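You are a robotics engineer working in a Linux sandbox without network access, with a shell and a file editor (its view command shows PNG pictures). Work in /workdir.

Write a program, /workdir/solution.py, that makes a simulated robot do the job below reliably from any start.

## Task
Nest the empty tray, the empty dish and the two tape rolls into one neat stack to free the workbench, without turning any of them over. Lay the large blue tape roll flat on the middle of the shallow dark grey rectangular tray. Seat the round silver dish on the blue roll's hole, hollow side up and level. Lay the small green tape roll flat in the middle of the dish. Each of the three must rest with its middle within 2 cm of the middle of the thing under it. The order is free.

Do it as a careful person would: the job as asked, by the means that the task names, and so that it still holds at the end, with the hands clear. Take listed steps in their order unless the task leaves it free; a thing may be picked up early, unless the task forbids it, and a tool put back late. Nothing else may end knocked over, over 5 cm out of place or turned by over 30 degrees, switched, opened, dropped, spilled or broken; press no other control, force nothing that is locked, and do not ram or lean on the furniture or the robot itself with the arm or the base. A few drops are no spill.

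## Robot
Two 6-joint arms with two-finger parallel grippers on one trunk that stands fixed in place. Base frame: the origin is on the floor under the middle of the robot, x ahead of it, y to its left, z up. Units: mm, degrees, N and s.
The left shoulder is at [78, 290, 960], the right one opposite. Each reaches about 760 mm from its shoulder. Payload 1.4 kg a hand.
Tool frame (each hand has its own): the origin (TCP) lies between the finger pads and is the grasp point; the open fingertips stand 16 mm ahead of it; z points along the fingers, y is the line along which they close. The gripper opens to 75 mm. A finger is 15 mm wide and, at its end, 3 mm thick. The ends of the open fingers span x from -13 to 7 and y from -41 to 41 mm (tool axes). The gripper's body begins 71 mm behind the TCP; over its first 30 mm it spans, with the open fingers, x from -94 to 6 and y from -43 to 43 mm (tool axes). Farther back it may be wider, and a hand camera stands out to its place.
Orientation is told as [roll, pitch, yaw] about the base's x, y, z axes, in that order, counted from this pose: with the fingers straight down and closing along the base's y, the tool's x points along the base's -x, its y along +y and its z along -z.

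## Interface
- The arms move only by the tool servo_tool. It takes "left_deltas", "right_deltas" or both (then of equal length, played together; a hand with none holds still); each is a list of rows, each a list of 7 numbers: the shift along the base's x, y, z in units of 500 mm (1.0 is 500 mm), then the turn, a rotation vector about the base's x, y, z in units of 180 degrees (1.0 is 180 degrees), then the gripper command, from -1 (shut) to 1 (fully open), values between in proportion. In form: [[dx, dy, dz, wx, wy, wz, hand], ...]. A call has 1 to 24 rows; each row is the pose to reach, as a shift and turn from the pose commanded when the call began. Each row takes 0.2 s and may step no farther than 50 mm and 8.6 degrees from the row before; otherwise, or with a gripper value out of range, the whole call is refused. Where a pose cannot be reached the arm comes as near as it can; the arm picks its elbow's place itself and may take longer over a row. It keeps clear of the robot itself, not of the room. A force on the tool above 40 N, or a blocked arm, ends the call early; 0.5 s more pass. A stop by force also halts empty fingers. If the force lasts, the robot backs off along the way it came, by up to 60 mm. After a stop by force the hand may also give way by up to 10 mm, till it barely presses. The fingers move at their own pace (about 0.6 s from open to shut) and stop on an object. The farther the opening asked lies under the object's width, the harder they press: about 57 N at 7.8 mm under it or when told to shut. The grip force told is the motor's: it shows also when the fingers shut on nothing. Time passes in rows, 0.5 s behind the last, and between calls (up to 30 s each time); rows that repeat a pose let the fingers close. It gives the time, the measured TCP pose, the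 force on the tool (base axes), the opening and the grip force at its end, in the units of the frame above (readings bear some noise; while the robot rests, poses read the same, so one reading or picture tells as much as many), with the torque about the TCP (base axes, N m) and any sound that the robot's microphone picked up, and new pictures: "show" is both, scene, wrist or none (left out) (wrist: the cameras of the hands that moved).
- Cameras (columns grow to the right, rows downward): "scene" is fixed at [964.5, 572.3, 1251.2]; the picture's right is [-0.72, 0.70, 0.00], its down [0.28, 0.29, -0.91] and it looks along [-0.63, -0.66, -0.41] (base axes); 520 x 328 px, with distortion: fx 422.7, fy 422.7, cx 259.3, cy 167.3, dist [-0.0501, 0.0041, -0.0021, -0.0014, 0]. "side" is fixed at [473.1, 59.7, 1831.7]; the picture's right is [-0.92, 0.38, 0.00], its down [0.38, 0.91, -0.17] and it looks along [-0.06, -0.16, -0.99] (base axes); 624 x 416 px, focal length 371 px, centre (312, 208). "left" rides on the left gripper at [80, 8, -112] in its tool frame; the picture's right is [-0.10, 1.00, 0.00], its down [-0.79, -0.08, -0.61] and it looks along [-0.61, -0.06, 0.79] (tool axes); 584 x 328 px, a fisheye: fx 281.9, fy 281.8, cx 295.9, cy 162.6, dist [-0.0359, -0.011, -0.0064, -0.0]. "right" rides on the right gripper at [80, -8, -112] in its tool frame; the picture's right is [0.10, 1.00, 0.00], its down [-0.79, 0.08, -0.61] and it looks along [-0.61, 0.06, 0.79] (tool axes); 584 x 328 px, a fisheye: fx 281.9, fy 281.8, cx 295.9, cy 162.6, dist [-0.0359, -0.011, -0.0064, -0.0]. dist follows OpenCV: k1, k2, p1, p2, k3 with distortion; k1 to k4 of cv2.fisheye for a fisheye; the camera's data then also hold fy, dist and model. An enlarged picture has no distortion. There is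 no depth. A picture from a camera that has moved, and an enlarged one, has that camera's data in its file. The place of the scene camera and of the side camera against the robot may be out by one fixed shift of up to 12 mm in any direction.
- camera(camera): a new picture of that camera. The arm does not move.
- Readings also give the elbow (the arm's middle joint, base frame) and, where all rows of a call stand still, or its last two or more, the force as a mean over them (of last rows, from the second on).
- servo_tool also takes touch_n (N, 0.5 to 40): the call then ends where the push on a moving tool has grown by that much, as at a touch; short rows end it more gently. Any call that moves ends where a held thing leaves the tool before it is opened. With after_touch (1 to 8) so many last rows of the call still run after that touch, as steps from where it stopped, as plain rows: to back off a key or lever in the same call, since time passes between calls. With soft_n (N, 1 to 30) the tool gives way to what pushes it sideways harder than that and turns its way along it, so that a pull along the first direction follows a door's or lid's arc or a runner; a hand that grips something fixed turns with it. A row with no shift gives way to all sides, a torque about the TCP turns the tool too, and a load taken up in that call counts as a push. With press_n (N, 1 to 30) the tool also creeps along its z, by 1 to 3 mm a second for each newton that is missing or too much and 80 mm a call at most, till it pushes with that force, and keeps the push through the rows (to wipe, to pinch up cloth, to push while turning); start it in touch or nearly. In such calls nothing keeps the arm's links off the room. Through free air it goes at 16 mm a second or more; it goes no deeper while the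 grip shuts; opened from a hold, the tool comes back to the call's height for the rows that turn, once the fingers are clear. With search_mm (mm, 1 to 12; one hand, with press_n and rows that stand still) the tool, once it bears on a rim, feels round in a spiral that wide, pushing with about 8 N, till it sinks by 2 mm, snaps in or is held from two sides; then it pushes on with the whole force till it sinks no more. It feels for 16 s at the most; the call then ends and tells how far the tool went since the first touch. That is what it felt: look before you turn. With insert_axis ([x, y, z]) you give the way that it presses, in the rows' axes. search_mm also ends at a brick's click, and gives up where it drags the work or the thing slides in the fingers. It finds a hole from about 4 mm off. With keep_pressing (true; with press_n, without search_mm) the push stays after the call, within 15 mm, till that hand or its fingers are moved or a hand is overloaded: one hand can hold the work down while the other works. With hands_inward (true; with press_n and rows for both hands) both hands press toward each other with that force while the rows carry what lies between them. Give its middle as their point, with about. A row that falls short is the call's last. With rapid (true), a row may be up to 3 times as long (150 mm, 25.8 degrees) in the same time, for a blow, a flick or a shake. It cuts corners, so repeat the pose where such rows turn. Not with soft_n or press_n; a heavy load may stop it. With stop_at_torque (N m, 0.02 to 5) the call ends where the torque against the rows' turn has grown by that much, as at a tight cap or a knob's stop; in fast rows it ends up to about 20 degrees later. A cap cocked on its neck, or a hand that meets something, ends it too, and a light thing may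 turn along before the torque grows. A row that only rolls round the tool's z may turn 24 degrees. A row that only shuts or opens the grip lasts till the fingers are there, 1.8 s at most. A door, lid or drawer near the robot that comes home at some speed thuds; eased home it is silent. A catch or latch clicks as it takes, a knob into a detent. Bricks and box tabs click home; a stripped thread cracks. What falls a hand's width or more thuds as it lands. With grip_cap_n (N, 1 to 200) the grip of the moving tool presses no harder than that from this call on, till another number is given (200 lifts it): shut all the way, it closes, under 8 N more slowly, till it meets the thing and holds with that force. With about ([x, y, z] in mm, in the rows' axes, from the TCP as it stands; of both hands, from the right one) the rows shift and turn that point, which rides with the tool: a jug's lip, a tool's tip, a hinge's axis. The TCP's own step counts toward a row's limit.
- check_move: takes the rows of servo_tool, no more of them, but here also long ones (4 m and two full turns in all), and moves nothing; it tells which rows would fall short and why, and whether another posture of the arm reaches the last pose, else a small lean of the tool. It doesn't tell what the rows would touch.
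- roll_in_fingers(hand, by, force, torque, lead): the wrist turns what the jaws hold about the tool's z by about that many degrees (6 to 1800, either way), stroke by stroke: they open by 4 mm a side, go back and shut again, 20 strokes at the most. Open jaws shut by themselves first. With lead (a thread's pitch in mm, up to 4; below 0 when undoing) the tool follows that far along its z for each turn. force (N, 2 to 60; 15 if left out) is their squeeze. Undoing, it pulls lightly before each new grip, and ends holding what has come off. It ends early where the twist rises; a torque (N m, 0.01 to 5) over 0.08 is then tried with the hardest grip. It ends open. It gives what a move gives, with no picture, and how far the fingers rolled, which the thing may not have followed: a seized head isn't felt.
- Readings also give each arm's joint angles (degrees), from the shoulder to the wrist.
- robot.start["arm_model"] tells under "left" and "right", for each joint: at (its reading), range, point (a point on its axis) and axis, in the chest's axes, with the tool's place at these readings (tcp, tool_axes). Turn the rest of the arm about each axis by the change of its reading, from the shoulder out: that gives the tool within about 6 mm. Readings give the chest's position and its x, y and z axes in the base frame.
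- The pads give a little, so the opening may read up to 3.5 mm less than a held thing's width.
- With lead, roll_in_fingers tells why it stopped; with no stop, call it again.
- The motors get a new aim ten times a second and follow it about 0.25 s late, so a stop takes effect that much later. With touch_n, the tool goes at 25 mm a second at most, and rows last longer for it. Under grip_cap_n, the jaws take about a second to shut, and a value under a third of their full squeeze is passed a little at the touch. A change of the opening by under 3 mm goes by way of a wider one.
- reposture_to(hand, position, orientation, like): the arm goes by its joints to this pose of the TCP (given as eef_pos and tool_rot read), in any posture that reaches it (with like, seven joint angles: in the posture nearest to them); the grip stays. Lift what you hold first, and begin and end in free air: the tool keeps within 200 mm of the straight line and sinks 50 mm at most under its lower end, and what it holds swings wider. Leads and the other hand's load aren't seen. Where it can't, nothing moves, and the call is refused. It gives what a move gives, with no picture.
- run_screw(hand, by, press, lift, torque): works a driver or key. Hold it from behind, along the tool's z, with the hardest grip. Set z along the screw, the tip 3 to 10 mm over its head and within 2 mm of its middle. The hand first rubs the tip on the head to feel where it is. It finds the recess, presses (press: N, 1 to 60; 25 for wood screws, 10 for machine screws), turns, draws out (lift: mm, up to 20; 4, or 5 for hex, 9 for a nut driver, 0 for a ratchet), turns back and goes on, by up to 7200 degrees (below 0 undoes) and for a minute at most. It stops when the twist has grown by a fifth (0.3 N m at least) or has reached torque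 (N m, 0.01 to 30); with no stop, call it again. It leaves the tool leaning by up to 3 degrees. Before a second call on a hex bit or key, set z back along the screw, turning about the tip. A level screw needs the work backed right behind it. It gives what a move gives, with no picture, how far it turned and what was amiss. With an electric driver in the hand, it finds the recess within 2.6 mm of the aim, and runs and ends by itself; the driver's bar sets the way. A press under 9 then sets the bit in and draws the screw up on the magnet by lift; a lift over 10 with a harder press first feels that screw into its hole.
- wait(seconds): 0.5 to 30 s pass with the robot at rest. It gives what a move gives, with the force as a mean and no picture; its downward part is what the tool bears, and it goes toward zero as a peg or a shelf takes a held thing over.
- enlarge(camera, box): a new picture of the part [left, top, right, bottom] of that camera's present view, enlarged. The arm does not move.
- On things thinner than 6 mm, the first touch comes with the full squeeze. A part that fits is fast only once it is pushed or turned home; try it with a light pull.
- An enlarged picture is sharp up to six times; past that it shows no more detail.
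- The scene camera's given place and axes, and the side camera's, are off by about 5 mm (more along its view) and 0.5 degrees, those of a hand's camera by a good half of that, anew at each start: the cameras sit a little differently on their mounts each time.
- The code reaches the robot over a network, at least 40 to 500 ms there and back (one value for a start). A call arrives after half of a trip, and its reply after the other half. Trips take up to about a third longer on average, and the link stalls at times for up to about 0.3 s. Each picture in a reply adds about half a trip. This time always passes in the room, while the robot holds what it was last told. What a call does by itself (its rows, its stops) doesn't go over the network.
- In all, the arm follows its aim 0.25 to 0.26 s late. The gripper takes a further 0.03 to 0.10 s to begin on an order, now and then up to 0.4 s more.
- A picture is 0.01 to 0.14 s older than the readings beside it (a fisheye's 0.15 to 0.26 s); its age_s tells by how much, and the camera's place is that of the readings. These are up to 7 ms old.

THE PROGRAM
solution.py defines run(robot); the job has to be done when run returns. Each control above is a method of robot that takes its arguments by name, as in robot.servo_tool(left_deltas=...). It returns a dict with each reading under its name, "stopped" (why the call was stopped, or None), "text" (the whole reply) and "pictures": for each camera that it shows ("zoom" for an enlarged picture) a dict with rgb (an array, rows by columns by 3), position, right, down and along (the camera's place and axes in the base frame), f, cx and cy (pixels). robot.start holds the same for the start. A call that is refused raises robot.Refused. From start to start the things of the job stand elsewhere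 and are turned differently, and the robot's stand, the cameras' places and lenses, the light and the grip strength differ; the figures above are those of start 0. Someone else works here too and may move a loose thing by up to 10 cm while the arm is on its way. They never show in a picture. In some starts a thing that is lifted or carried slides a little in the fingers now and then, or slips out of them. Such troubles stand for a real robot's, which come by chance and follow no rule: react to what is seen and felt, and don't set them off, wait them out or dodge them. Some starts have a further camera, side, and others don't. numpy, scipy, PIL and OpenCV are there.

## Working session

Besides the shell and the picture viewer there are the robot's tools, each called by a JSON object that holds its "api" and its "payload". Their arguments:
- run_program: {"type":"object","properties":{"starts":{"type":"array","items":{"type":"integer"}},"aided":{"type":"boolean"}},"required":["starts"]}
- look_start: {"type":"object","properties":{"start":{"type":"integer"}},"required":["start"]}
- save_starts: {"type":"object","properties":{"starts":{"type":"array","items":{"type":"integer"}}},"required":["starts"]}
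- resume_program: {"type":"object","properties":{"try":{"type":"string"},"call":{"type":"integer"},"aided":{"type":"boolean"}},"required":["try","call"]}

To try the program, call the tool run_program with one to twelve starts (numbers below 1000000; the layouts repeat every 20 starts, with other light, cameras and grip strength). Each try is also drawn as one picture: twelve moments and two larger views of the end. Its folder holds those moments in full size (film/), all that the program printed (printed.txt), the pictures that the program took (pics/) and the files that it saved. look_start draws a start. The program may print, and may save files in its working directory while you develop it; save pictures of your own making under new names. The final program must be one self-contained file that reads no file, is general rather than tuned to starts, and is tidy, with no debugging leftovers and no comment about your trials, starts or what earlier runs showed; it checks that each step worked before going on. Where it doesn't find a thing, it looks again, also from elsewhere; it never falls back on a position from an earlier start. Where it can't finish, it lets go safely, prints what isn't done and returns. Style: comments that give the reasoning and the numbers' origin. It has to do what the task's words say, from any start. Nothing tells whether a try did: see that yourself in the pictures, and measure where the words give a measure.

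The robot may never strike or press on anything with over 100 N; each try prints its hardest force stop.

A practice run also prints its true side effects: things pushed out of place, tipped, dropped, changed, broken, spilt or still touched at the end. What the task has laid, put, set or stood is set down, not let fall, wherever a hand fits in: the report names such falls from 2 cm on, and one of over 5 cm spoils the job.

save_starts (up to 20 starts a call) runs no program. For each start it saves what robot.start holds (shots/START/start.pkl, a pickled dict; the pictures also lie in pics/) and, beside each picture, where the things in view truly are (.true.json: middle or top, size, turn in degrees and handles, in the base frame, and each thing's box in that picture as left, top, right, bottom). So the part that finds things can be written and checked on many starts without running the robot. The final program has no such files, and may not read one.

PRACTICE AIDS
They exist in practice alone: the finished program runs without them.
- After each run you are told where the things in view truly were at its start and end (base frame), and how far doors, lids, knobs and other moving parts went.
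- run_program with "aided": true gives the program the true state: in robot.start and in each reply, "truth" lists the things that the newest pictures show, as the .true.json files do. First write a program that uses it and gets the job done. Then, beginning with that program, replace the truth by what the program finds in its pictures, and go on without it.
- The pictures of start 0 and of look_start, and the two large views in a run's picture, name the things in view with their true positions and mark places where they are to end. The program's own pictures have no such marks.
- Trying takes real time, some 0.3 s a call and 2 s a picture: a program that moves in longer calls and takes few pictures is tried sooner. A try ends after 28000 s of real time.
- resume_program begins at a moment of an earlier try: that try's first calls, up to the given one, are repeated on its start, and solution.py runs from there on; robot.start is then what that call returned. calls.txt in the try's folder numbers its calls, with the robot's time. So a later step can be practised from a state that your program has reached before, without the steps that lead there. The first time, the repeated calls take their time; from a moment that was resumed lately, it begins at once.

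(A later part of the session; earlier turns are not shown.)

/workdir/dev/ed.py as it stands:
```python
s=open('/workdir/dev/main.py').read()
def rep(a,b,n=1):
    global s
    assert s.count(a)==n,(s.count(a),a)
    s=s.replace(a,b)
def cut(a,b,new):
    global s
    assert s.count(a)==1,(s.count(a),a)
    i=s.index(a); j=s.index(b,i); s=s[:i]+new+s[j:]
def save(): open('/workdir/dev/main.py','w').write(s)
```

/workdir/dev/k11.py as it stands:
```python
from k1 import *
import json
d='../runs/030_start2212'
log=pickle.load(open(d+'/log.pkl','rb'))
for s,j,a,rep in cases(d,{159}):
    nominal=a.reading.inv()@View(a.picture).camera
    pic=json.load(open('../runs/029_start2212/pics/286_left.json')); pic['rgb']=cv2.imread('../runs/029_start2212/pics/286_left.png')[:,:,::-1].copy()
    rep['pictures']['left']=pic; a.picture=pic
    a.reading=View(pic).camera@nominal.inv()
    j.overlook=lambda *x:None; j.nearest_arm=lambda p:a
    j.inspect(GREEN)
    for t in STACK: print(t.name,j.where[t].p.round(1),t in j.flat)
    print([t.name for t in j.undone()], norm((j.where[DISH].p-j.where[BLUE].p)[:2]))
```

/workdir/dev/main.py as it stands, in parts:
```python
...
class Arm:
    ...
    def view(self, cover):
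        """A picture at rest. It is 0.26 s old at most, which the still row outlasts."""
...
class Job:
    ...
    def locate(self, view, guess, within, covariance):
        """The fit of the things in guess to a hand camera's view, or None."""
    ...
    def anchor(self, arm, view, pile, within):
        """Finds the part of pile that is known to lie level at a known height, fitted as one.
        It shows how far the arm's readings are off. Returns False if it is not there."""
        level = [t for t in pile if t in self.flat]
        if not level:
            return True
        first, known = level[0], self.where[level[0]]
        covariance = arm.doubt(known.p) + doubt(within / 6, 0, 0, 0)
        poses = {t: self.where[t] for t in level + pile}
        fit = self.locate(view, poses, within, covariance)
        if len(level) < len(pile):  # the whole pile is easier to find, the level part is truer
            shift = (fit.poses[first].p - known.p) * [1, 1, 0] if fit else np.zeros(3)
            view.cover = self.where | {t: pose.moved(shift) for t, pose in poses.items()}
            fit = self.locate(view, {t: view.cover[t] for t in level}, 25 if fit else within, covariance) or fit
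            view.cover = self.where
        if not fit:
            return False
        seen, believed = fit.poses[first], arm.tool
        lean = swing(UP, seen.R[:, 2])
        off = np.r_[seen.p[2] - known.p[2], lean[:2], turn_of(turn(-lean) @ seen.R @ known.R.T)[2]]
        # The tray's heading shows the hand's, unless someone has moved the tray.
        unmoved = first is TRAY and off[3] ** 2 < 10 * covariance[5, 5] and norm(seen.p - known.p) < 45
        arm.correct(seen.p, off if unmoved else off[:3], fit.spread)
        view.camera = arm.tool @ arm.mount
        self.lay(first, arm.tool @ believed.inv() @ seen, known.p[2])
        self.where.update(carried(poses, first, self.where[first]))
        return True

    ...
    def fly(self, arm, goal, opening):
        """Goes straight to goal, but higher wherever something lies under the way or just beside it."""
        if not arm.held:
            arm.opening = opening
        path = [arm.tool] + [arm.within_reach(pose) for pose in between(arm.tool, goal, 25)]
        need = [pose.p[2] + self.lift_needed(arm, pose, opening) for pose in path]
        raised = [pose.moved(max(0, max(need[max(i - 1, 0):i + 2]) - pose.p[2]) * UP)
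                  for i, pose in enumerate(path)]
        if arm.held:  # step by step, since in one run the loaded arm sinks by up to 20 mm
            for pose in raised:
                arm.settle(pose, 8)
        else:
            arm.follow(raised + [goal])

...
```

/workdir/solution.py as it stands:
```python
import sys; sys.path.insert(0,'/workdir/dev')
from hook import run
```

```bash
cd /workdir/dev; cat > e4.py <<'EOF'
from ed import *
rep('''            fit = self.locate(view, {t: view.cover[t] for t in level}, 25 if fit else within, covariance) or fit
''','''            if fit:  # a lone thing that is half hidden would also fit in wrong places farther off
                within = 10 if len(level) == 1 else 25
            fit = self.locate(view, {t: view.cover[t] for t in level}, within, covariance) or fit
''')
save()
EOF
python3 e4.py; python3 k11.py; awk 'length>112' main.py; touch drop
```

```text
tray [692.7  30.5 780. ] True
blue roll [693.3  31.8 786. ] True
dish [714.9  34.2 811. ] True
green roll [703.2  34.5 817. ] True
['dish'] 21.66305962457266
```

{"api": "run_program", "payload": {"starts": [60,69,64,213], "aided": true}}

```text
start 60: the program ran to its end; ended at 319 s after 210 calls; force stops 0; side effects: none; picture: runs/036_start60/film.png
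truly, at the start (base frame, mm): masking tape middle [616.0, -214.0, 792.0], turned -88.0 degrees; antistatic tray middle [615.0, 18.0, 788.0], turned 108.0 degrees; screw dish middle [487.0, 263.0, 794.0], turned 53.0 degrees; insulating tape middle [401.0, -61.0, 789.0], turned 170.0 degrees; spare eight-pin plug middle [608.0, -446.0, 785.0], turned -90.0 degrees; six-pin plug middle [610.0, -540.0, 785.0], turned -90.0 degrees; two-pin plug middle [611.0, -556.0, 785.0], turned -90.0 degrees; spare plug lead middle [641.0, -490.0, 784.0]; spare plug lead middle [644.0, -488.0, 783.0]; spare plug lead middle [646.0, -487.0, 782.0]; spare plug lead middle [648.0, -485.0, 782.0]
truly, at the end (base frame, mm): masking tape middle [617.0, 19.0, 798.0], turned -21.0 degrees; antistatic tray middle [615.0, 18.0, 788.0], turned 108.0 degrees; screw dish middle [617.0, 19.0, 825.0], turned 87.0 degrees; insulating tape middle [617.0, 21.0, 826.0], turned 135.0 degrees; spare eight-pin plug middle [608.0, -446.0, 785.0], turned -90.0 degrees; six-pin plug middle [610.0, -540.0, 785.0], turned -90.0 degrees; wall plug middle [660.0, 370.0, 835.0], turned -90.0 degrees; spare plug lead middle [641.0, -490.0, 784.0]; spare plug lead middle [644.0, -488.0, 783.0]; spare plug lead middle [646.0, -487.0, 782.0]; spare plug lead middle [648.0, -485.0, 782.0]
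truly, parts that move: bench socket switch turns from -12 (shut) to 12 (open) degrees: -12 at the start, -12 to -12 on the way, -12 at the end; power supply switch turns from -12 (shut) to 12 (open) degrees: -12 at the start, -12 to -12 on the way, -12 at the end; spare plug latch turns from 0 (shut) to 14 (open) degrees: -0 at the start, -0 to -0 on the way, -0 at the end; six-pin plug latch turns from 0 (shut) to 14 (open) degrees: -0 at the start, -0 to -0 on the way, -0 at the end
Looking again: dropped
Looking again: dropped
Looking again: dropped
The stack is complete.

start 69: the program ran to its end; ended at 307 s after 202 calls; force stops 0; side effects: none; picture: runs/036_start69/film.png
truly, at the start (base frame, mm): masking tape middle [654.0, -340.0, 792.0], turned -174.0 degrees; antistatic tray middle [575.0, -55.0, 788.0], turned -68.0 degrees; screw dish middle [484.0, 317.0, 794.0], turned 24.0 degrees; insulating tape middle [383.0, -259.0, 789.0], turned -107.0 degrees
truly, at the end (base frame, mm): masking tape middle [579.0, -58.0, 798.0], turned -87.0 degrees; antistatic tray middle [575.0, -55.0, 788.0], turned -68.0 degrees; screw dish middle [579.0, -60.0, 825.0], turned 33.0 degrees; insulating tape middle [569.0, -69.0, 826.0], turned -54.0 degrees
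truly, parts that move: power supply switch turns from -12 (shut) to 12 (open) degrees: -12 at the start, -12 to -12 on the way, -12 at the end; spare plug latch turns from 0 (shut) to 14 (open) degrees: -0 at the start, -0 to -0 on the way, -0 at the end; bench socket switch turns from -12 (shut) to 12 (open) degrees: -12 at the start, -12 to -12 on the way, -12 at the end
Looking again: dropped
Looking again: dropped
Looking again: the dish lies elsewhere than planned
Looking again: dropped
The stack is complete.

start 64: the program ran to its end; ended at 351 s after 226 calls; force stops 0; side effects: none; picture: runs/036_start64/film.png
truly, at the start (base frame, mm): masking tape middle [550.0, -282.0, 792.0], turned 43.0 degrees; antistatic tray middle [647.0, -66.0, 788.0], turned 73.0 degrees; screw dish middle [557.0, 368.0, 794.0], turned 154.0 degrees; insulating tape middle [459.0, -69.0, 789.0], turned -134.0 degrees; six-pin plug middle [660.0, -490.0, 785.0], turned -90.0 degrees; spare plug latch middle [660.0, -396.0, 792.0], turned to -0.0 degrees (shut 0.0, open 14.0); spare eight-pin plug middle [658.0, -396.0, 785.0], turned -90.0 degrees
truly, at the end (base frame, mm): masking tape middle [648.0, -69.0, 798.0], turned 93.0 degrees; antistatic tray middle [646.0, -71.0, 788.0], turned 72.0 degrees; screw dish middle [647.0, -69.0, 825.0], turned 136.0 degrees; insulating tape middle [633.0, -71.0, 826.0], turned -112.0 degrees
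truly, parts that move: spare plug latch turns from 0 (shut) to 14 (open) degrees: -0 at the start, -0 to -0 on the way, -0 at the end; six-pin plug latch turns from 0 (shut) to 14 (open) degrees: -0 at the start, -0 to -0 on the way, -0 at the end; power supply switch turns from -12 (shut) to 12 (open) degrees: -12 at the start, -12 to -12 on the way, -12 at the end; bench socket switch turns from -12 (shut) to 12 (open) degrees: -12 at the start, -12 to -12 on the way, -12 at the end
Looking again: dropped
Looking again: the blue roll is not where it was
Looking again: dropped
Looking again: stopped in row 1 (right hand): the held thing left the tool; the commanded pose is now the measured one
Looking again: dropped
The stack is complete.

start 213: the program ran to its end; ended at 330 s after 219 calls; force stops 0; side effects: none; picture: runs/036_start213/film.png
truly, at the start (base frame, mm): masking tape middle [492.0, -245.0, 792.0], turned -79.0 degrees; antistatic tray middle [601.0, 53.0, 788.0], turned 25.0 degrees; screw dish middle [389.0, 197.0, 794.0], turned -93.0 degrees; insulating tape middle [381.0, -64.0, 789.0], turned -5.0 degrees; two-pin plug middle [611.0, -456.0, 785.0], turned -90.0 degrees; six-pin plug middle [610.0, -440.0, 785.0], turned -90.0 degrees; usb stick middle [605.0, -565.0, 784.0], turned -160.0 degrees; spare eight-pin plug middle [608.0, -346.0, 785.0], turned -90.0 degrees
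truly, at the end (base frame, mm): masking tape middle [602.0, 51.0, 798.0], turned -32.0 degrees; antistatic tray middle [601.0, 53.0, 788.0], turned 25.0 degrees; screw dish middle [604.0, 49.0, 825.0], turned -55.0 degrees; insulating tape middle [605.0, 51.0, 826.0], turned -43.0 degrees; six-pin plug middle [610.0, -440.0, 785.0], turned -90.0 degrees; spare eight-pin plug middle [608.0, -346.0, 785.0], turned -90.0 degrees; usb stick middle [605.0, -565.0, 784.0], turned -160.0 degrees; wall plug middle [660.0, 470.0, 835.0], turned -90.0 degrees; spare plug lead middle [641.0, -390.0, 784.0]; spare plug lead middle [644.0, -388.0, 783.0]; spare plug lead middle [646.0, -387.0, 782.0]
truly, parts that move: six-pin plug latch turns from 0 (shut) to 14 (open) degrees: -0 at the start, -0 to -0 on the way, -0 at the end; power supply switch turns from -12 (shut) to 12 (open) degrees: -12 at the start, -12 to -12 on the way, -12 at the end; spare plug latch turns from 0 (shut) to 14 (open) degrees: -0 at the start, -0 to -0 on the way, -0 at the end; bench socket switch turns from -12 (shut) to 12 (open) degrees: -12 at the start, -12 to -12 on the way, -12 at the end
Looking again: the blue roll lies elsewhere than planned
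Looking again: dropped
Looking again: dropped
Looking again: dropped
The stack is complete.
```

```bash
cd /workdir/dev; rm -f drop; cat > e5.py <<'EOF'
from ed import *
rep('''        if arm.held:  # step by step, since in one run the loaded arm sinks by up to 20 mm
''','''        if arm.held:  # a load goes low, so its height is put right from the readings at each step
''')
save()
EOF
python3 e5.py; awk 'length>112' main.py; python3 -m pyflakes main.py 2>&1 | head; cp main.py main_v12.py; cp main.py ../solution.py; grep -n -i -E "open\(|pickle|truth|trial|start [0-9]|earlier|debug|imwrite" ../solution.py
```

```text
python3.13: No module named pyflakes
499:    """One arm. Its methods take true poses, as far as its looks have told the truth."""
```

{"api": "run_program", "payload": {"starts": [3010,3111,3212,3313,3414,3515,3616,3717,3818,3919]}}

```text
start 3010: the program ran to its end; ended at 285 s after 177 calls; force stops 0; side effects: none; picture: runs/037_start3010/film.png
truly, at the start (base frame, mm): masking tape middle [686.0, -125.0, 792.0], turned -20.0 degrees; antistatic tray middle [640.0, 43.0, 788.0], turned 85.0 degrees; screw dish middle [510.0, 368.0, 794.0], turned 114.0 degrees; insulating tape middle [428.0, -56.0, 789.0], turned 48.0 degrees
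truly, at the end (base frame, mm): masking tape middle [642.0, 44.0, 798.0], turned -80.0 degrees; antistatic tray middle [640.0, 43.0, 788.0], turned 85.0 degrees; screw dish middle [643.0, 42.0, 825.0], turned 152.0 degrees; insulating tape middle [643.0, 43.0, 826.0], turned 21.0 degrees
truly, parts that move: bench socket switch turns from -12 (shut) to 12 (open) degrees: -12 at the start, -12 to -12 on the way, -12 at the end; power supply switch turns from -12 (shut) to 12 (open) degrees: -12 at the start, -12 to -12 on the way, -12 at the end
Looking again: the right arm reaches less far than planned
The stack is complete.

start 3111: the program ran to its end; ended at 188 s after 138 calls; force stops 0; side effects: none; picture: runs/037_start3111/film.png
truly, at the start (base frame, mm): masking tape middle [405.0, -258.0, 792.0], turned 158.0 degrees; antistatic tray middle [565.0, -12.0, 788.0], turned 32.0 degrees; screw dish middle [514.0, 294.0, 794.0], turned -5.0 degrees; insulating tape middle [381.0, -4.0, 789.0], turned 113.0 degrees; spare eight-pin plug middle [608.0, -446.0, 785.0], turned -90.0 degrees; six-pin plug middle [610.0, -540.0, 785.0], turned -90.0 degrees; two-pin plug middle [611.0, -556.0, 785.0], turned -90.0 degrees; spare plug lead middle [641.0, -490.0, 784.0]; spare plug lead middle [644.0, -488.0, 783.0]; spare plug lead middle [646.0, -487.0, 782.0]; mains lead middle [711.0, 157.0, 790.0]; spare plug lead middle [648.0, -485.0, 782.0]; usb stick middle [605.0, -665.0, 784.0], turned -160.0 degrees; wall plug middle [660.0, 370.0, 835.0], turned -90.0 degrees
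truly, at the end (base frame, mm): masking tape middle [566.0, -10.0, 798.0], turned 158.0 degrees; antistatic tray middle [565.0, -12.0, 788.0], turned 32.0 degrees; screw dish middle [566.0, -9.0, 825.0], turned -1.0 degrees; insulating tape middle [564.0, -10.0, 826.0], turned 166.0 degrees; spare eight-pin plug middle [608.0, -446.0, 785.0], turned -90.0 degrees; six-pin plug middle [610.0, -540.0, 785.0], turned -90.0 degrees; wall plug middle [660.0, 370.0, 835.0], turned -90.0 degrees; spare plug lead middle [641.0, -490.0, 784.0]; spare plug lead middle [644.0, -488.0, 783.0]; spare plug lead middle [646.0, -487.0, 782.0]
truly, parts that move: power supply switch turns from -12 (shut) to 12 (open) degrees: -12 at the start, -12 to -12 on the way, -12 at the end; bench socket switch turns from -12 (shut) to 12 (open) degrees: -12 at the start, -12 to -12 on the way, -12 at the end; spare plug latch turns from 0 (shut) to 14 (open) degrees: -0 at the start, -0 to -0 on the way, -0 at the end; six-pin plug latch turns from 0 (shut) to 14 (open) degrees: -0 at the start, -0 to -0 on the way, -0 at the end
Looking again: the green roll lies elsewhere than planned
The stack is complete.

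start 3212: the program ran to its end; ended at 265 s after 172 calls; force stops 0; side effects: none; picture: runs/037_start3212/film.png
truly, at the start (base frame, mm): masking tape middle [654.0, -200.0, 792.0], turned 77.0 degrees; antistatic tray middle [694.0, 34.0, 788.0], turned -96.0 degrees; screw dish middle [555.0, 204.0, 794.0], turned -19.0 degrees; insulating tape middle [439.0, 44.0, 789.0], turned 105.0 degrees; six-pin plug middle [660.0, -490.0, 785.0], turned -90.0 degrees
truly, at the end (base frame, mm): masking tape middle [694.0, 34.0, 798.0], turned 70.0 degrees; antistatic tray middle [694.0, 34.0, 788.0], turned -96.0 degrees; screw dish middle [694.0, 31.0, 825.0], turned 30.0 degrees; insulating tape middle [694.0, 36.0, 826.0], turned 81.0 degrees
truly, parts that move: bench socket switch turns from -12 (shut) to 12 (open) degrees: -12 at the start, -12 to -12 on the way, -12 at the end; spare plug latch turns from 0 (shut) to 14 (open) degrees: -0 at the start, -0 to -0 on the way, -0 at the end; six-pin plug latch turns from 0 (shut) to 14 (open) degrees: -0 at the start, -0 to -0 on the way, -0 at the end; power supply switch turns from -12 (shut) to 12 (open) degrees: -12 at the start, -12 to -12 on the way, -12 at the end
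The stack is complete.

start 3313: the program ran to its end; ended at 185 s after 135 calls; force stops 0; side effects: none; picture: runs/037_start3313/film.png
truly, at the start (base frame, mm): masking tape middle [492.0, -245.0, 792.0], turned -79.0 degrees; antistatic tray middle [601.0, 53.0, 788.0], turned 25.0 degrees; screw dish middle [389.0, 197.0, 794.0], turned -93.0 degrees; insulating tape middle [381.0, -64.0, 789.0], turned -5.0 degrees; two-pin plug middle [611.0, -456.0, 785.0], turned -90.0 degrees; six-pin plug middle [610.0, -440.0, 785.0], turned -90.0 degrees; usb stick middle [605.0, -565.0, 784.0], turned -160.0 degrees; spare plug latch middle [610.0, -346.0, 792.0], turned to -0.0 degrees (shut 0.0, open 14.0); spare eight-pin plug middle [608.0, -346.0, 785.0], turned -90.0 degrees
truly, at the end (base frame, mm): masking tape middle [602.0, 54.0, 798.0], turned -27.0 degrees; antistatic tray middle [601.0, 53.0, 788.0], turned 25.0 degrees; screw dish middle [605.0, 52.0, 825.0], turned -85.0 degrees; insulating tape middle [606.0, 54.0, 826.0], turned -11.0 degrees; six-pin plug middle [610.0, -440.0, 785.0], turned -90.0 degrees; spare plug latch middle [610.0, -346.0, 792.0], turned to -0.0 degrees (shut 0.0, open 14.0); spare eight-pin plug middle [608.0, -346.0, 785.0], turned -90.0 degrees; usb stick middle [605.0, -565.0, 784.0], turned -160.0 degrees; wall plug middle [660.0, 470.0, 835.0], turned -90.0 degrees; spare plug lead middle [641.0, -390.0, 784.0]; spare plug lead middle [644.0, -388.0, 783.0]; spare plug lead middle [646.0, -387.0, 782.0]
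truly, parts that move: spare plug latch turns from 0 (shut) to 14 (open) degrees: -0 at the start, -0 to -0 on the way, -0 at the end; six-pin plug latch turns from 0 (shut) to 14 (open) degrees: -0 at the start, -0 to -0 on the way, -0 at the end; power supply switch turns from -12 (shut) to 12 (open) degrees: -12 at the start, -12 to -12 on the way, -12 at the end; bench socket switch turns from -12 (shut) to 12 (open) degrees: -12 at the start, -12 to -12 on the way, -12 at the end
The stack is complete.

start 3414: the program ran to its end; ended at 183 s after 128 calls; force stops 0; side effects: none; picture: runs/037_start3414/film.png
truly, at the start (base frame, mm): masking tape middle [611.0, -285.0, 792.0], turned 25.0 degrees; antistatic tray middle [588.0, 12.0, 788.0], turned 112.0 degrees; screw dish middle [570.0, 235.0, 794.0], turned 1.0 degrees; insulating tape middle [409.0, -42.0, 789.0], turned 52.0 degrees; spare eight-pin plug middle [658.0, -446.0, 785.0], turned -90.0 degrees; six-pin plug middle [660.0, -540.0, 785.0], turned -90.0 degrees
truly, at the end (base frame, mm): masking tape middle [589.0, 15.0, 798.0], turned 69.0 degrees; antistatic tray middle [588.0, 12.0, 788.0], turned 112.0 degrees; screw dish middle [587.0, 14.0, 825.0], turned 9.0 degrees; insulating tape middle [587.0, 14.0, 826.0], turned 11.0 degrees
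truly, parts that move: bench socket switch turns from -12 (shut) to 12 (open) degrees: -12 at the start, -12 to -12 on the way, -12 at the end; power supply switch turns from -12 (shut) to 12 (open) degrees: -12 at the start, -12 to -12 on the way, -12 at the end; spare plug latch turns from 0 (shut) to 14 (open) degrees: -0 at the start, -0 to -0 on the way, -0 at the end
Looking again: the blue roll lies elsewhere than planned
The stack is complete.

start 3515: the program ran to its end; ended at 219 s after 140 calls; force stops 0; side effects: none; picture: runs/037_start3515/film.png
truly, at the start (base frame, mm): masking tape middle [498.0, -162.0, 792.0], turned -124.0 degrees; antistatic tray middle [366.0, 54.0, 788.0], turned -104.0 degrees; screw dish middle [373.0, 267.0, 794.0], turned 32.0 degrees; insulating tape middle [369.0, -153.0, 789.0], turned -92.0 degrees; six-pin plug middle [560.0, -490.0, 785.0], turned -90.0 degrees; two-pin plug middle [561.0, -506.0, 785.0], turned -90.0 degrees; spare eight-pin plug middle [558.0, -396.0, 785.0], turned -90.0 degrees; usb stick middle [555.0, -615.0, 784.0], turned -160.0 degrees; spare plug lead middle [591.0, -440.0, 784.0]; spare plug lead middle [594.0, -438.0, 783.0]; spare plug lead middle [596.0, -437.0, 782.0]; spare plug lead middle [598.0, -435.0, 782.0]; mains lead middle [661.0, 207.0, 790.0]; wall plug middle [610.0, 420.0, 835.0], turned -90.0 degrees
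truly, at the end (base frame, mm): masking tape middle [367.0, 54.0, 798.0], turned -87.0 degrees; antistatic tray middle [366.0, 54.0, 788.0], turned -104.0 degrees; screw dish middle [365.0, 55.0, 825.0], turned 41.0 degrees; insulating tape middle [364.0, 55.0, 826.0], turned -92.0 degrees; spare eight-pin plug middle [558.0, -396.0, 785.0], turned -90.0 degrees; six-pin plug middle [560.0, -490.0, 785.0], turned -90.0 degrees; wall plug middle [610.0, 420.0, 835.0], turned -90.0 degrees; spare plug lead middle [591.0, -440.0, 784.0]; spare plug lead middle [594.0, -438.0, 783.0]; spare plug lead middle [596.0, -437.0, 782.0]; spare plug lead middle [598.0, -435.0, 782.0]; usb stick middle [555.0, -615.0, 784.0], turned -160.0 degrees
truly, parts that move: spare plug latch turns from 0 (shut) to 14 (open) degrees: -0 at the start, -0 to -0 on the way, -0 at the end; six-pin plug latch turns from 0 (shut) to 14 (open) degrees: -0 at the start, -0 to -0 on the way, -0 at the end
Looking again: the dish lies elsewhere than planned
The stack is complete.

start 3616: the program ran to its end; ended at 209 s after 134 calls; force stops 0; side effects: none; picture: runs/037_start3616/film.png
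truly, at the start (base frame, mm): masking tape middle [641.0, -127.0, 792.0], turned -78.0 degrees; antistatic tray middle [499.0, 83.0, 788.0], turned -89.0 degrees; screw dish middle [558.0, 341.0, 794.0], turned 156.0 degrees; insulating tape middle [408.0, -90.0, 789.0], turned 98.0 degrees; wall plug middle [710.0, 420.0, 835.0], turned -90.0 degrees; six-pin plug middle [660.0, -490.0, 785.0], turned -90.0 degrees; spare eight-pin plug middle [658.0, -396.0, 785.0], turned -90.0 degrees; mains lead middle [761.0, 207.0, 790.0]
truly, at the end (base frame, mm): masking tape middle [501.0, 85.0, 798.0], turned -58.0 degrees; antistatic tray middle [499.0, 83.0, 788.0], turned -89.0 degrees; screw dish middle [497.0, 85.0, 825.0], turned 152.0 degrees; insulating tape middle [495.0, 86.0, 826.0], turned 98.0 degrees
truly, parts that move: bench socket switch turns from -12 (shut) to 12 (open) degrees: -12 at the start, -12 to -12 on the way, -12 at the end
The stack is complete.

start 3717: the program ran to its end; ended at 192 s after 140 calls; force stops 0; side effects: none; picture: runs/037_start3717/film.png
truly, at the start (base frame, mm): masking tape middle [504.0, -235.0, 792.0], turned -168.0 degrees; antistatic tray middle [646.0, 25.0, 788.0], turned -7.0 degrees; screw dish middle [408.0, 295.0, 794.0], turned -23.0 degrees; insulating tape middle [335.0, -31.0, 789.0], turned -95.0 degrees; six-pin plug middle [610.0, -490.0, 785.0], turned -90.0 degrees; spare eight-pin plug middle [608.0, -396.0, 785.0], turned -90.0 degrees; two-pin plug middle [611.0, -506.0, 785.0], turned -90.0 degrees; spare plug lead middle [642.0, -440.0, 784.0]; usb stick middle [606.0, -615.0, 784.0], turned -160.0 degrees; spare plug lead middle [644.0, -438.0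, 783.0]; spare plug lead middle [646.0, -437.0, 782.0]; spare plug lead middle [648.0, -435.0, 782.0]
truly, at the end (base frame, mm): masking tape middle [647.0, 26.0, 798.0], turned -140.0 degrees; antistatic tray middle [646.0, 25.0, 788.0], turned -7.0 degrees; screw dish middle [646.0, 27.0, 825.0], turned 18.0 degrees; insulating tape middle [647.0, 27.0, 826.0], turned -80.0 degrees; spare eight-pin plug middle [608.0, -396.0, 785.0], turned -90.0 degrees; six-pin plug middle [610.0, -490.0, 785.0], turned -90.0 degrees; wall plug middle [660.0, 420.0, 835.0], turned -90.0 degrees; spare plug lead middle [642.0, -440.0, 784.0]; spare plug lead middle [644.0, -438.0, 783.0]; spare plug lead middle [646.0, -437.0, 782.0]; spare plug lead middle [648.0, -435.0, 782.0]; usb stick middle [606.0, -615.0, 784.0], turned -160.0 degrees
truly, parts that move: power supply switch turns from -12 (shut) to 12 (open) degrees: -12 at the start, -12 to -12 on the way, -12 at the end; bench socket switch turns from -12 (shut) to 12 (open) degrees: -12 at the start, -12 to -12 on the way, -12 at the end; six-pin plug latch turns from 0 (shut) to 14 (open) degrees: -0 at the start, -0 to -0 on the way, -0 at the end; spare plug latch turns from 0 (shut) to 14 (open) degrees: -0 at the start, -0 to -0 on the way, -0 at the end
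The stack is complete.

start 3818: the program ran to its end; ended at 175 s after 138 calls; force stops 0; side effects: none; picture: runs/037_start3818/film.png
truly, at the start (base frame, mm): masking tape middle [605.0, -252.0, 792.0], turned -59.0 degrees; antistatic tray middle [560.0, 27.0, 788.0], turned 147.0 degrees; screw dish middle [375.0, 298.0, 794.0], turned 163.0 degrees; insulating tape middle [391.0, -75.0, 789.0], turned 29.0 degrees; six-pin plug middle [610.0, -490.0, 785.0], turned -90.0 degrees; two-pin plug middle [611.0, -506.0, 785.0], turned -90.0 degrees; spare eight-pin plug middle [608.0, -396.0, 785.0], turned -90.0 degrees; usb stick middle [606.0, -615.0, 784.0], turned -160.0 degrees; spare plug lead middle [642.0, -440.0, 784.0]; spare plug lead middle [644.0, -438.0, 783.0]; spare plug lead middle [646.0, -437.0, 782.0]; spare plug lead middle [648.0, -435.0, 782.0]; mains lead middle [711.0, 207.0, 790.0]
truly, at the end (base frame, mm): masking tape middle [561.0, 29.0, 798.0], turned -48.0 degrees; antistatic tray middle [560.0, 27.0, 788.0], turned 147.0 degrees; screw dish middle [562.0, 28.0, 825.0], turned 171.0 degrees; insulating tape middle [561.0, 29.0, 826.0], turned 5.0 degrees; spare eight-pin plug middle [608.0, -396.0, 785.0], turned -90.0 degrees; six-pin plug middle [610.0, -490.0, 785.0], turned -90.0 degrees; two-pin plug middle [611.0, -506.0, 785.0], turned -90.0 degrees; spare plug lead middle [642.0, -440.0, 784.0]; spare plug lead middle [644.0, -438.0, 783.0]; spare plug lead middle [646.0, -437.0, 782.0]; spare plug lead middle [648.0, -435.0, 782.0]; usb stick middle [606.0, -615.0, 784.0], turned -160.0 degrees
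truly, parts that move: power supply switch turns from -12 (shut) to 12 (open) degrees: -12 at the start, -12 to -12 on the way, -12 at the end; spare plug latch turns from 0 (shut) to 14 (open) degrees: -0 at the start, -0 to -0 on the way, -0 at the end; six-pin plug latch turns from 0 (shut) to 14 (open) degrees: -0 at the start, -0 to -0 on the way, -0 at the end; bench socket switch turns from -12 (shut) to 12 (open) degrees: -12 at the start, -12 to -12 on the way, -12 at the end
The stack is complete.

start 3919: the program ran to its end; ended at 306 s after 192 calls; force stops 0; side effects: none; picture: runs/037_start3919/film.png
truly, at the start (base frame, mm): masking tape middle [537.0, -150.0, 792.0], turned -36.0 degrees; antistatic tray middle [629.0, 65.0, 788.0], turned 65.0 degrees; screw dish middle [362.0, 324.0, 794.0], turned -169.0 degrees; insulating tape middle [374.0, 14.0, 789.0], turned 125.0 degrees; six-pin plug middle [610.0, -440.0, 785.0], turned -90.0 degrees; two-pin plug middle [611.0, -456.0, 785.0], turned -90.0 degrees; spare eight-pin plug middle [608.0, -346.0, 785.0], turned -90.0 degrees; usb stick middle [605.0, -565.0, 784.0], turned -160.0 degrees; spare plug lead middle [641.0, -390.0, 784.0]; spare plug lead middle [644.0, -388.0, 783.0]; spare plug lead middle [646.0, -387.0, 782.0]; spare plug lead middle [648.0, -385.0, 782.0]
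truly, at the end (base frame, mm): masking tape middle [633.0, 64.0, 798.0], turned 5.0 degrees; antistatic tray middle [629.0, 65.0, 788.0], turned 65.0 degrees; screw dish middle [632.0, 64.0, 825.0], turned -140.0 degrees; insulating tape middle [632.0, 66.0, 826.0], turned 82.0 degrees; six-pin plug middle [610.0, -440.0, 785.0], turned -90.0 degrees; two-pin plug middle [611.0, -456.0, 785.0], turned -90.0 degrees; spare eight-pin plug middle [608.0, -346.0, 785.0], turned -90.0 degrees; usb stick middle [605.0, -565.0, 784.0], turned -160.0 degrees; wall plug middle [660.0, 470.0, 835.0], turned -90.0 degrees; spare plug lead middle [641.0, -390.0, 784.0]; spare plug lead middle [644.0, -388.0, 783.0]; spare plug lead middle [646.0, -387.0, 782.0]; spare plug lead middle [648.0, -385.0, 782.0]
truly, parts that move: power supply switch turns from -12 (shut) to 12 (open) degrees: -12 at the start, -12 to -12 on the way, -12 at the end; spare plug latch turns from 0 (shut) to 14 (open) degrees: -0 at the start, -0 to -0 on the way, -0 at the end; six-pin plug latch turns from 0 (shut) to 14 (open) degrees: -0 at the start, -0 to -0 on the way, -0 at the end; bench socket switch turns from -12 (shut) to 12 (open) degrees: -12 at the start, -12 to -12 on the way, -12 at the end
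Looking again: stopped in row 1 (left hand): the held thing left the tool; the commanded pose is now the measured one
Looking again: stopped in row 1 (left hand): the held thing left the tool; the commanded pose is now the measured one
The stack is complete.
```

{"api": "run_program", "payload": {"starts": [4000,4101,4202,4303,4404,4505,4606,4707,4808,4909]}}

```text
start 4000: the program ran to its end; ended at 214 s after 136 calls; force stops 0; side effects: none; picture: runs/038_start4000/film.png
truly, at the start (base frame, mm): masking tape middle [616.0, -214.0, 792.0], turned -88.0 degrees; antistatic tray middle [615.0, 18.0, 788.0], turned 108.0 degrees; screw dish middle [487.0, 263.0, 794.0], turned 53.0 degrees; insulating tape middle [401.0, -61.0, 789.0], turned 170.0 degrees; spare eight-pin plug middle [608.0, -446.0, 785.0], turned -90.0 degrees; six-pin plug middle [610.0, -540.0, 785.0], turned -90.0 degrees; two-pin plug middle [611.0, -556.0, 785.0], turned -90.0 degrees; spare plug lead middle [641.0, -490.0, 784.0]; spare plug lead middle [644.0, -488.0, 783.0]; spare plug lead middle [646.0, -487.0, 782.0]; spare plug lead middle [648.0, -485.0, 782.0]
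truly, at the end (base frame, mm): masking tape middle [616.0, 18.0, 798.0], turned -27.0 degrees; antistatic tray middle [615.0, 18.0, 788.0], turned 108.0 degrees; screw dish middle [614.0, 19.0, 825.0], turned 77.0 degrees; insulating tape middle [616.0, 19.0, 826.0], turned 138.0 degrees; spare eight-pin plug middle [608.0, -446.0, 785.0], turned -90.0 degrees; six-pin plug middle [610.0, -540.0, 785.0], turned -90.0 degrees; two-pin plug middle [611.0, -556.0, 785.0], turned -90.0 degrees; wall plug middle [660.0, 370.0, 835.0], turned -90.0 degrees; spare plug lead middle [641.0, -490.0, 784.0]; spare plug lead middle [644.0, -488.0, 783.0]; spare plug lead middle [646.0, -487.0, 782.0]; spare plug lead middle [648.0, -485.0, 782.0]
truly, parts that move: bench socket switch turns from -12 (shut) to 12 (open) degrees: -12 at the start, -12 to -12 on the way, -12 at the end; power supply switch turns from -12 (shut) to 12 (open) degrees: -12 at the start, -12 to -12 on the way, -12 at the end; spare plug latch turns from 0 (shut) to 14 (open) degrees: -0 at the start, -0 to -0 on the way, -0 at the end
The stack is complete.

start 4101: the program ran to its end; ended at 180 s after 135 calls; force stops 0; side effects: none; picture: runs/038_start4101/film.png
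truly, at the start (base frame, mm): masking tape middle [564.0, -246.0, 792.0], turned -24.0 degrees; antistatic tray middle [530.0, -2.0, 788.0], turned -174.0 degrees; screw dish middle [418.0, 284.0, 794.0], turned -11.0 degrees; insulating tape middle [375.0, -156.0, 789.0], turned -130.0 degrees; six-pin plug middle [610.0, -490.0, 785.0], turned -90.0 degrees; two-pin plug middle [611.0, -506.0, 785.0], turned -90.0 degrees; spare eight-pin plug middle [608.0, -396.0, 785.0], turned -90.0 degrees; usb stick middle [605.0, -615.0, 784.0], turned -160.0 degrees; spare plug lead middle [641.0, -440.0, 784.0]; spare plug lead middle [644.0, -438.0, 783.0]; spare plug lead middle [646.0, -437.0, 782.0]; spare plug lead middle [648.0, -435.0, 782.0]
truly, at the end (base frame, mm): masking tape middle [532.0, 0.0, 798.0], turned 15.0 degrees; antistatic tray middle [530.0, -2.0, 788.0], turned -174.0 degrees; screw dish middle [531.0, 0.0, 825.0], turned -2.0 degrees; insulating tape middle [532.0, 1.0, 826.0], turned -106.0 degrees; spare eight-pin plug middle [608.0, -396.0, 785.0], turned -90.0 degrees; six-pin plug middle [610.0, -490.0, 785.0], turned -90.0 degrees; two-pin plug middle [611.0, -506.0, 785.0], turned -90.0 degrees; wall plug middle [660.0, 420.0, 835.0], turned -90.0 degrees; spare plug lead middle [641.0, -440.0, 784.0]; spare plug lead middle [644.0, -438.0, 783.0]; spare plug lead middle [646.0, -437.0, 782.0]; spare plug lead middle [648.0, -435.0, 782.0]; usb stick middle [605.0, -615.0, 784.0], turned -160.0 degrees
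truly, parts that move: power supply switch turns from -12 (shut) to 12 (open) degrees: -12 at the start, -12 to -12 on the way, -12 at the end; spare plug latch turns from 0 (shut) to 14 (open) degrees: -0 at the start, -0 to -0 on the way, -0 at the end; six-pin plug latch turns from 0 (shut) to 14 (open) degrees: -0 at the start, -0 to -0 on the way, -0 at the end; bench socket switch turns from -12 (shut) to 12 (open) degrees: -12 at the start, -12 to -12 on the way, -12 at the end
The stack is complete.

start 4202: the program ran to its end; ended at 169 s after 131 calls; force stops 0; side effects: none; picture: runs/038_start4202/film.png
truly, at the start (base frame, mm): masking tape middle [591.0, -165.0, 792.0], turned 128.0 degrees; antistatic tray middle [490.0, 120.0, 788.0], turned 79.0 degrees; screw dish middle [504.0, 396.0, 794.0], turned 49.0 degrees; insulating tape middle [541.0, -15.0, 789.0], turned -177.0 degrees; six-pin plug middle [610.0, -440.0, 785.0], turned -90.0 degrees; two-pin plug middle [611.0, -456.0, 785.0], turned -90.0 degrees; spare plug latch middle [610.0, -346.0, 792.0], turned to -0.0 degrees (shut 0.0, open 14.0); spare eight-pin plug middle [608.0, -346.0, 785.0], turned -90.0 degrees; usb stick middle [606.0, -565.0, 784.0], turned -160.0 degrees; mains lead middle [711.0, 257.0, 790.0]; spare plug lead middle [642.0, -390.0, 784.0]; spare plug lead middle [644.0, -388.0, 783.0]; spare plug lead middle [646.0, -387.0, 782.0]; spare plug lead middle [648.0, -385.0, 782.0]; wall plug middle [660.0, 470.0, 835.0], turned -90.0 degrees
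truly, at the end (base frame, mm): masking tape middle [491.0, 122.0, 798.0], turned 172.0 degrees; antistatic tray middle [490.0, 120.0, 788.0], turned 79.0 degrees; screw dish middle [490.0, 123.0, 825.0], turned 50.0 degrees; insulating tape middle [490.0, 124.0, 826.0], turned -177.0 degrees; six-pin plug middle [610.0, -440.0, 785.0], turned -90.0 degrees; spare plug latch middle [610.0, -346.0, 792.0], turned to -0.0 degrees (shut 0.0, open 14.0); spare eight-pin plug middle [608.0, -346.0, 785.0], turned -90.0 degrees; usb stick middle [606.0, -565.0, 784.0], turned -160.0 degrees; wall plug middle [660.0, 470.0, 835.0], turned -90.0 degrees; spare plug lead middle [642.0, -390.0, 784.0]; spare plug lead middle [644.0, -388.0, 783.0]; spare plug lead middle [646.0, -387.0, 782.0]
truly, parts that move: spare plug latch turns from 0 (shut) to 14 (open) degrees: -0 at the start, -0 to -0 on the way, -0 at the end; bench socket switch turns from -12 (shut) to 12 (open) degrees: -12 at the start, -12 to -12 on the way, -12 at the end; power supply switch turns from -12 (shut) to 12 (open) degrees: -12 at the start, -12 to -12 on the way, -12 at the end; six-pin plug latch turns from 0 (shut) to 14 (open) degrees: -0 at the start, -0 to -0 on the way, -0 at the end
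The stack is complete.

start 4303: the program ran to its end; ended at 185 s after 121 calls; force stops 0; side effects: none; picture: runs/038_start4303/film.png
truly, at the start (base frame, mm): masking tape middle [577.0, -329.0, 792.0], turned 86.0 degrees; antistatic tray middle [607.0, -49.0, 788.0], turned -76.0 degrees; screw dish middle [396.0, 90.0, 794.0], turned 170.0 degrees; insulating tape middle [344.0, -101.0, 789.0], turned 139.0 degrees
truly, at the end (base frame, mm): masking tape middle [609.0, -46.0, 798.0], turned 148.0 degrees; antistatic tray middle [607.0, -49.0, 788.0], turned -76.0 degrees; screw dish middle [607.0, -46.0, 825.0], turned 151.0 degrees; insulating tape middle [607.0, -47.0, 826.0], turned -165.0 degrees; spare eight-pin plug middle [608.0, -446.0, 785.0], turned -90.0 degrees; six-pin plug middle [610.0, -540.0, 785.0], turned -90.0 degrees; wall plug middle [660.0, 370.0, 835.0], turned -90.0 degrees; spare plug lead middle [641.0, -490.0, 784.0]; spare plug lead middle [644.0, -488.0, 783.0]
truly, parts that move: spare plug latch turns from 0 (shut) to 14 (open) degrees: -0 at the start, -0 to -0 on the way, -0 at the end; six-pin plug latch turns from 0 (shut) to 14 (open) degrees: -0 at the start, -0 to -0 on the way, -0 at the end; power supply switch turns from -12 (shut) to 12 (open) degrees: -12 at the start, -12 to -12 on the way, -12 at the end
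The stack is complete.

start 4404: the program ran to its end; ended at 232 s after 173 calls; force stops 0; side effects: none; picture: runs/038_start4404/film.png
truly, at the start (base frame, mm): masking tape middle [550.0, -282.0, 792.0], turned 43.0 degrees; antistatic tray middle [647.0, -66.0, 788.0], turned 73.0 degrees; screw dish middle [557.0, 368.0, 794.0], turned 154.0 degrees; insulating tape middle [459.0, -69.0, 789.0], turned -134.0 degrees; six-pin plug middle [660.0, -490.0, 785.0], turned -90.0 degrees; two-pin plug middle [661.0, -506.0, 785.0], turned -90.0 degrees; spare eight-pin plug middle [658.0, -396.0, 785.0], turned -90.0 degrees
truly, at the end (base frame, mm): masking tape middle [649.0, -65.0, 798.0], turned 75.0 degrees; antistatic tray middle [647.0, -66.0, 788.0], turned 73.0 degrees; screw dish middle [653.0, -65.0, 825.0], turned 179.0 degrees; insulating tape middle [654.0, -66.0, 826.0], turned -110.0 degrees
truly, parts that move: power supply switch turns from -12 (shut) to 12 (open) degrees: -12 at the start, -12 to -12 on the way, -12 at the end; spare plug latch turns from 0 (shut) to 14 (open) degrees: -0 at the start, -0 to -0 on the way, -0 at the end; six-pin plug latch turns from 0 (shut) to 14 (open) degrees: -0 at the start, -0 to -0 on the way, -0 at the end; bench socket switch turns from -12 (shut) to 12 (open) degrees: -12 at the start, -12 to -12 on the way, -12 at the end
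Looking again: stopped in row 1 (right hand): the held thing left the tool; the commanded pose is now the measured one
Looking again: the blue roll lies elsewhere than planned
The stack is complete.

start 4505: the program ran to its end; ended at 230 s after 162 calls; force stops 0; side effects: none; picture: runs/038_start4505/film.png
truly, at the start (base frame, mm): masking tape middle [599.0, -122.0, 792.0], turned -60.0 degrees; antistatic tray middle [386.0, 100.0, 788.0], turned 72.0 degrees; screw dish middle [384.0, 416.0, 794.0], turned 118.0 degrees; insulating tape middle [420.0, -45.0, 789.0], turned 22.0 degrees; six-pin plug middle [560.0, -440.0, 785.0], turned -90.0 degrees; spare eight-pin plug middle [558.0, -346.0, 785.0], turned -90.0 degrees; usb stick middle [555.0, -565.0, 784.0], turned -160.0 degrees; spare plug lead middle [591.0, -390.0, 784.0]; spare plug lead middle [594.0, -388.0, 783.0]; spare plug lead middle [596.0, -387.0, 782.0]; spare plug lead middle [598.0, -385.0, 782.0]; wall plug middle [610.0, 470.0, 835.0], turned -90.0 degrees; mains lead middle [661.0, 257.0, 790.0]
truly, at the end (base frame, mm): masking tape middle [386.0, 101.0, 798.0], turned -74.0 degrees; antistatic tray middle [386.0, 100.0, 788.0], turned 72.0 degrees; screw dish middle [386.0, 102.0, 825.0], turned 118.0 degrees; insulating tape middle [387.0, 103.0, 826.0], turned 20.0 degrees; six-pin plug middle [560.0, -440.0, 785.0], turned -90.0 degrees; spare eight-pin plug middle [558.0, -346.0, 785.0], turned -90.0 degrees; wall plug middle [610.0, 470.0, 835.0], turned -90.0 degrees; usb stick middle [555.0, -565.0, 784.0], turned -160.0 degrees; spare plug lead middle [598.0, -385.0, 782.0]
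truly, parts that move: power supply switch turns from -12 (shut) to 12 (open) degrees: -12 at the start, -12 to -12 on the way, -12 at the end; spare plug latch turns from 0 (shut) to 14 (open) degrees: -0 at the start, -0 to -0 on the way, -0 at the end; bench socket switch turns from -12 (shut) to 12 (open) degrees: -12 at the start, -12 to -12 on the way, -12 at the end; six-pin plug latch turns from 0 (shut) to 14 (open) degrees: -0 at the start, -0 to -0 on the way, -0 at the end
Looking again: stopped in row 1 (right hand): the held thing left the tool; the commanded pose is now the measured one
The stack is complete.

start 4606: the program ran to its end; ended at 204 s after 149 calls; force stops 0; side effects: none; picture: runs/038_start4606/film.png
truly, at the start (base frame, mm): masking tape middle [607.0, -229.0, 792.0], turned -59.0 degrees; antistatic tray middle [566.0, 106.0, 788.0], turned 37.0 degrees; screw dish middle [418.0, 356.0, 794.0], turned -66.0 degrees; insulating tape middle [530.0, -73.0, 789.0], turned -30.0 degrees; six-pin plug middle [660.0, -440.0, 785.0], turned -90.0 degrees; spare plug latch middle [660.0, -346.0, 792.0], turned to -0.0 degrees (shut 0.0, open 14.0); spare eight-pin plug middle [658.0, -346.0, 785.0], turned -90.0 degrees
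truly, at the end (base frame, mm): masking tape middle [569.0, 109.0, 798.0], turned -27.0 degrees; antistatic tray middle [566.0, 106.0, 788.0], turned 37.0 degrees; screw dish middle [573.0, 106.0, 825.0], turned -52.0 degrees; insulating tape middle [572.0, 108.0, 826.0], turned -30.0 degrees
truly, parts that move: spare plug latch turns from 0 (shut) to 14 (open) degrees: -0 at the start, -0 to -0 on the way, -0 at the end; six-pin plug latch turns from 0 (shut) to 14 (open) degrees: -0 at the start, -0 to -0 on the way, -0 at the end; bench socket switch turns from -12 (shut) to 12 (open) degrees: -12 at the start, -12 to -12 on the way, -12 at the end; power supply switch turns from -12 (shut) to 12 (open) degrees: -12 at the start, -12 to -12 on the way, -12 at the end
Looking again: the blue roll is not where it was
The stack is complete.

start 4707: the program ran to its end; ended at 176 s after 122 calls; force stops 0; side effects: none; picture: runs/038_start4707/film.png
truly, at the start (base frame, mm): masking tape middle [594.0, -155.0, 792.0], turned -165.0 degrees; antistatic tray middle [578.0, 13.0, 788.0], turned -77.0 degrees; screw dish middle [462.0, 192.0, 794.0], turned -75.0 degrees; insulating tape middle [397.0, -38.0, 789.0], turned -160.0 degrees; six-pin plug middle [610.0, -490.0, 785.0], turned -90.0 degrees; two-pin plug middle [611.0, -506.0, 785.0], turned -90.0 degrees; spare eight-pin plug middle [608.0, -396.0, 785.0], turned -90.0 degrees; mains lead middle [711.0, 207.0, 790.0]; wall plug middle [660.0, 420.0, 835.0], turned -90.0 degrees; usb stick middle [605.0, -615.0, 784.0], turned -160.0 degrees; spare plug lead middle [641.0, -440.0, 784.0]; spare plug lead middle [644.0, -438.0, 783.0]; spare plug lead middle [646.0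, -437.0, 782.0]; spare plug lead middle [648.0, -435.0, 782.0]
truly, at the end (base frame, mm): masking tape middle [579.0, 15.0, 798.0], turned -137.0 degrees; antistatic tray middle [578.0, 13.0, 788.0], turned -77.0 degrees; screw dish middle [577.0, 13.0, 825.0], turned -64.0 degrees; insulating tape middle [576.0, 15.0, 826.0], turned 176.0 degrees; spare eight-pin plug middle [608.0, -396.0, 785.0], turned -90.0 degrees; six-pin plug middle [610.0, -490.0, 785.0], turned -90.0 degrees; two-pin plug middle [611.0, -506.0, 785.0], turned -90.0 degrees; spare plug lead middle [641.0, -440.0, 784.0]; spare plug lead middle [644.0, -438.0, 783.0]; spare plug lead middle [646.0, -437.0, 782.0]; usb stick middle [605.0, -615.0, 784.0], turned -160.0 degrees; spare plug lead middle [648.0, -435.0, 782.0]
truly, parts that move: power supply switch turns from -12 (shut) to 12 (open) degrees: -12 at the start, -12 to -12 on the way, -12 at the end; bench socket switch turns from -12 (shut) to 12 (open) degrees: -12 at the start, -12 to -12 on the way, -12 at the end; spare plug latch turns from 0 (shut) to 14 (open) degrees: -0 at the start, -0 to -0 on the way, -0 at the end
The stack is complete.

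start 4808: the program ran to its end; ended at 187 s after 131 calls; force stops 0; side effects: none; picture: runs/038_start4808/film.png
truly, at the start (base frame, mm): masking tape middle [579.0, -133.0, 792.0], turned -124.0 degrees; antistatic tray middle [394.0, 67.0, 788.0], turned 103.0 degrees; screw dish middle [464.0, 343.0, 794.0], turned -30.0 degrees; insulating tape middle [353.0, -117.0, 789.0], turned 68.0 degrees; mains lead middle [711.0, 207.0, 790.0]; spare eight-pin plug middle [608.0, -396.0, 785.0], turned -90.0 degrees; six-pin plug middle [610.0, -490.0, 785.0], turned -90.0 degrees; wall plug middle [660.0, 420.0, 835.0], turned -90.0 degrees; two-pin plug middle [611.0, -506.0, 785.0], turned -90.0 degrees; spare plug lead middle [641.0, -440.0, 784.0]; spare plug lead middle [644.0, -438.0, 783.0]; spare plug lead middle [646.0, -437.0, 782.0]; spare plug lead middle [648.0, -435.0, 782.0]; usb stick middle [605.0, -615.0, 784.0], turned -160.0 degrees
truly, at the end (base frame, mm): masking tape middle [397.0, 70.0, 798.0], turned -130.0 degrees; antistatic tray middle [394.0, 67.0, 788.0], turned 103.0 degrees; screw dish middle [395.0, 70.0, 825.0], turned -33.0 degrees; insulating tape middle [394.0, 71.0, 826.0], turned 69.0 degrees; spare eight-pin plug middle [608.0, -396.0, 785.0], turned -90.0 degrees; six-pin plug middle [610.0, -490.0, 785.0], turned -90.0 degrees; wall plug middle [660.0, 420.0, 835.0], turned -90.0 degrees; usb stick middle [605.0, -615.0, 784.0], turned -160.0 degrees
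truly, parts that move: power supply switch turns from -12 (shut) to 12 (open) degrees: -12 at the start, -12 to -12 on the way, -12 at the end; spare plug latch turns from 0 (shut) to 14 (open) degrees: -0 at the start, -0 to -0 on the way, -0 at the end; bench socket switch turns from -12 (shut) to 12 (open) degrees: -12 at the start, -12 to -12 on the way, -12 at the end
The stack is complete.

start 4909: the program ran to its end; ended at 220 s after 172 calls; force stops 0; side effects: none; picture: runs/038_start4909/film.png
truly, at the start (base frame, mm): masking tape middle [654.0, -340.0, 792.0], turned -174.0 degrees; antistatic tray middle [575.0, -55.0, 788.0], turned -68.0 degrees; screw dish middle [484.0, 317.0, 794.0], turned 24.0 degrees; insulating tape middle [383.0, -259.0, 789.0], turned -107.0 degrees
truly, at the end (base frame, mm): masking tape middle [579.0, -53.0, 798.0], turned -124.0 degrees; antistatic tray middle [575.0, -55.0, 788.0], turned -68.0 degrees; screw dish middle [578.0, -53.0, 825.0], turned 33.0 degrees; insulating tape middle [579.0, -52.0, 826.0], turned -85.0 degrees
truly, parts that move: power supply switch turns from -12 (shut) to 12 (open) degrees: -12 at the start, -12 to -12 on the way, -12 at the end; spare plug latch turns from 0 (shut) to 14 (open) degrees: -0 at the start, -0 to -0 on the way, -0 at the end; bench socket switch turns from -12 (shut) to 12 (open) degrees: -12 at the start, -12 to -12 on the way, -12 at the end
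Looking again: stopped in row 1 (left hand): the held thing left the tool; the commanded pose is now the measured one
The stack is complete.
```

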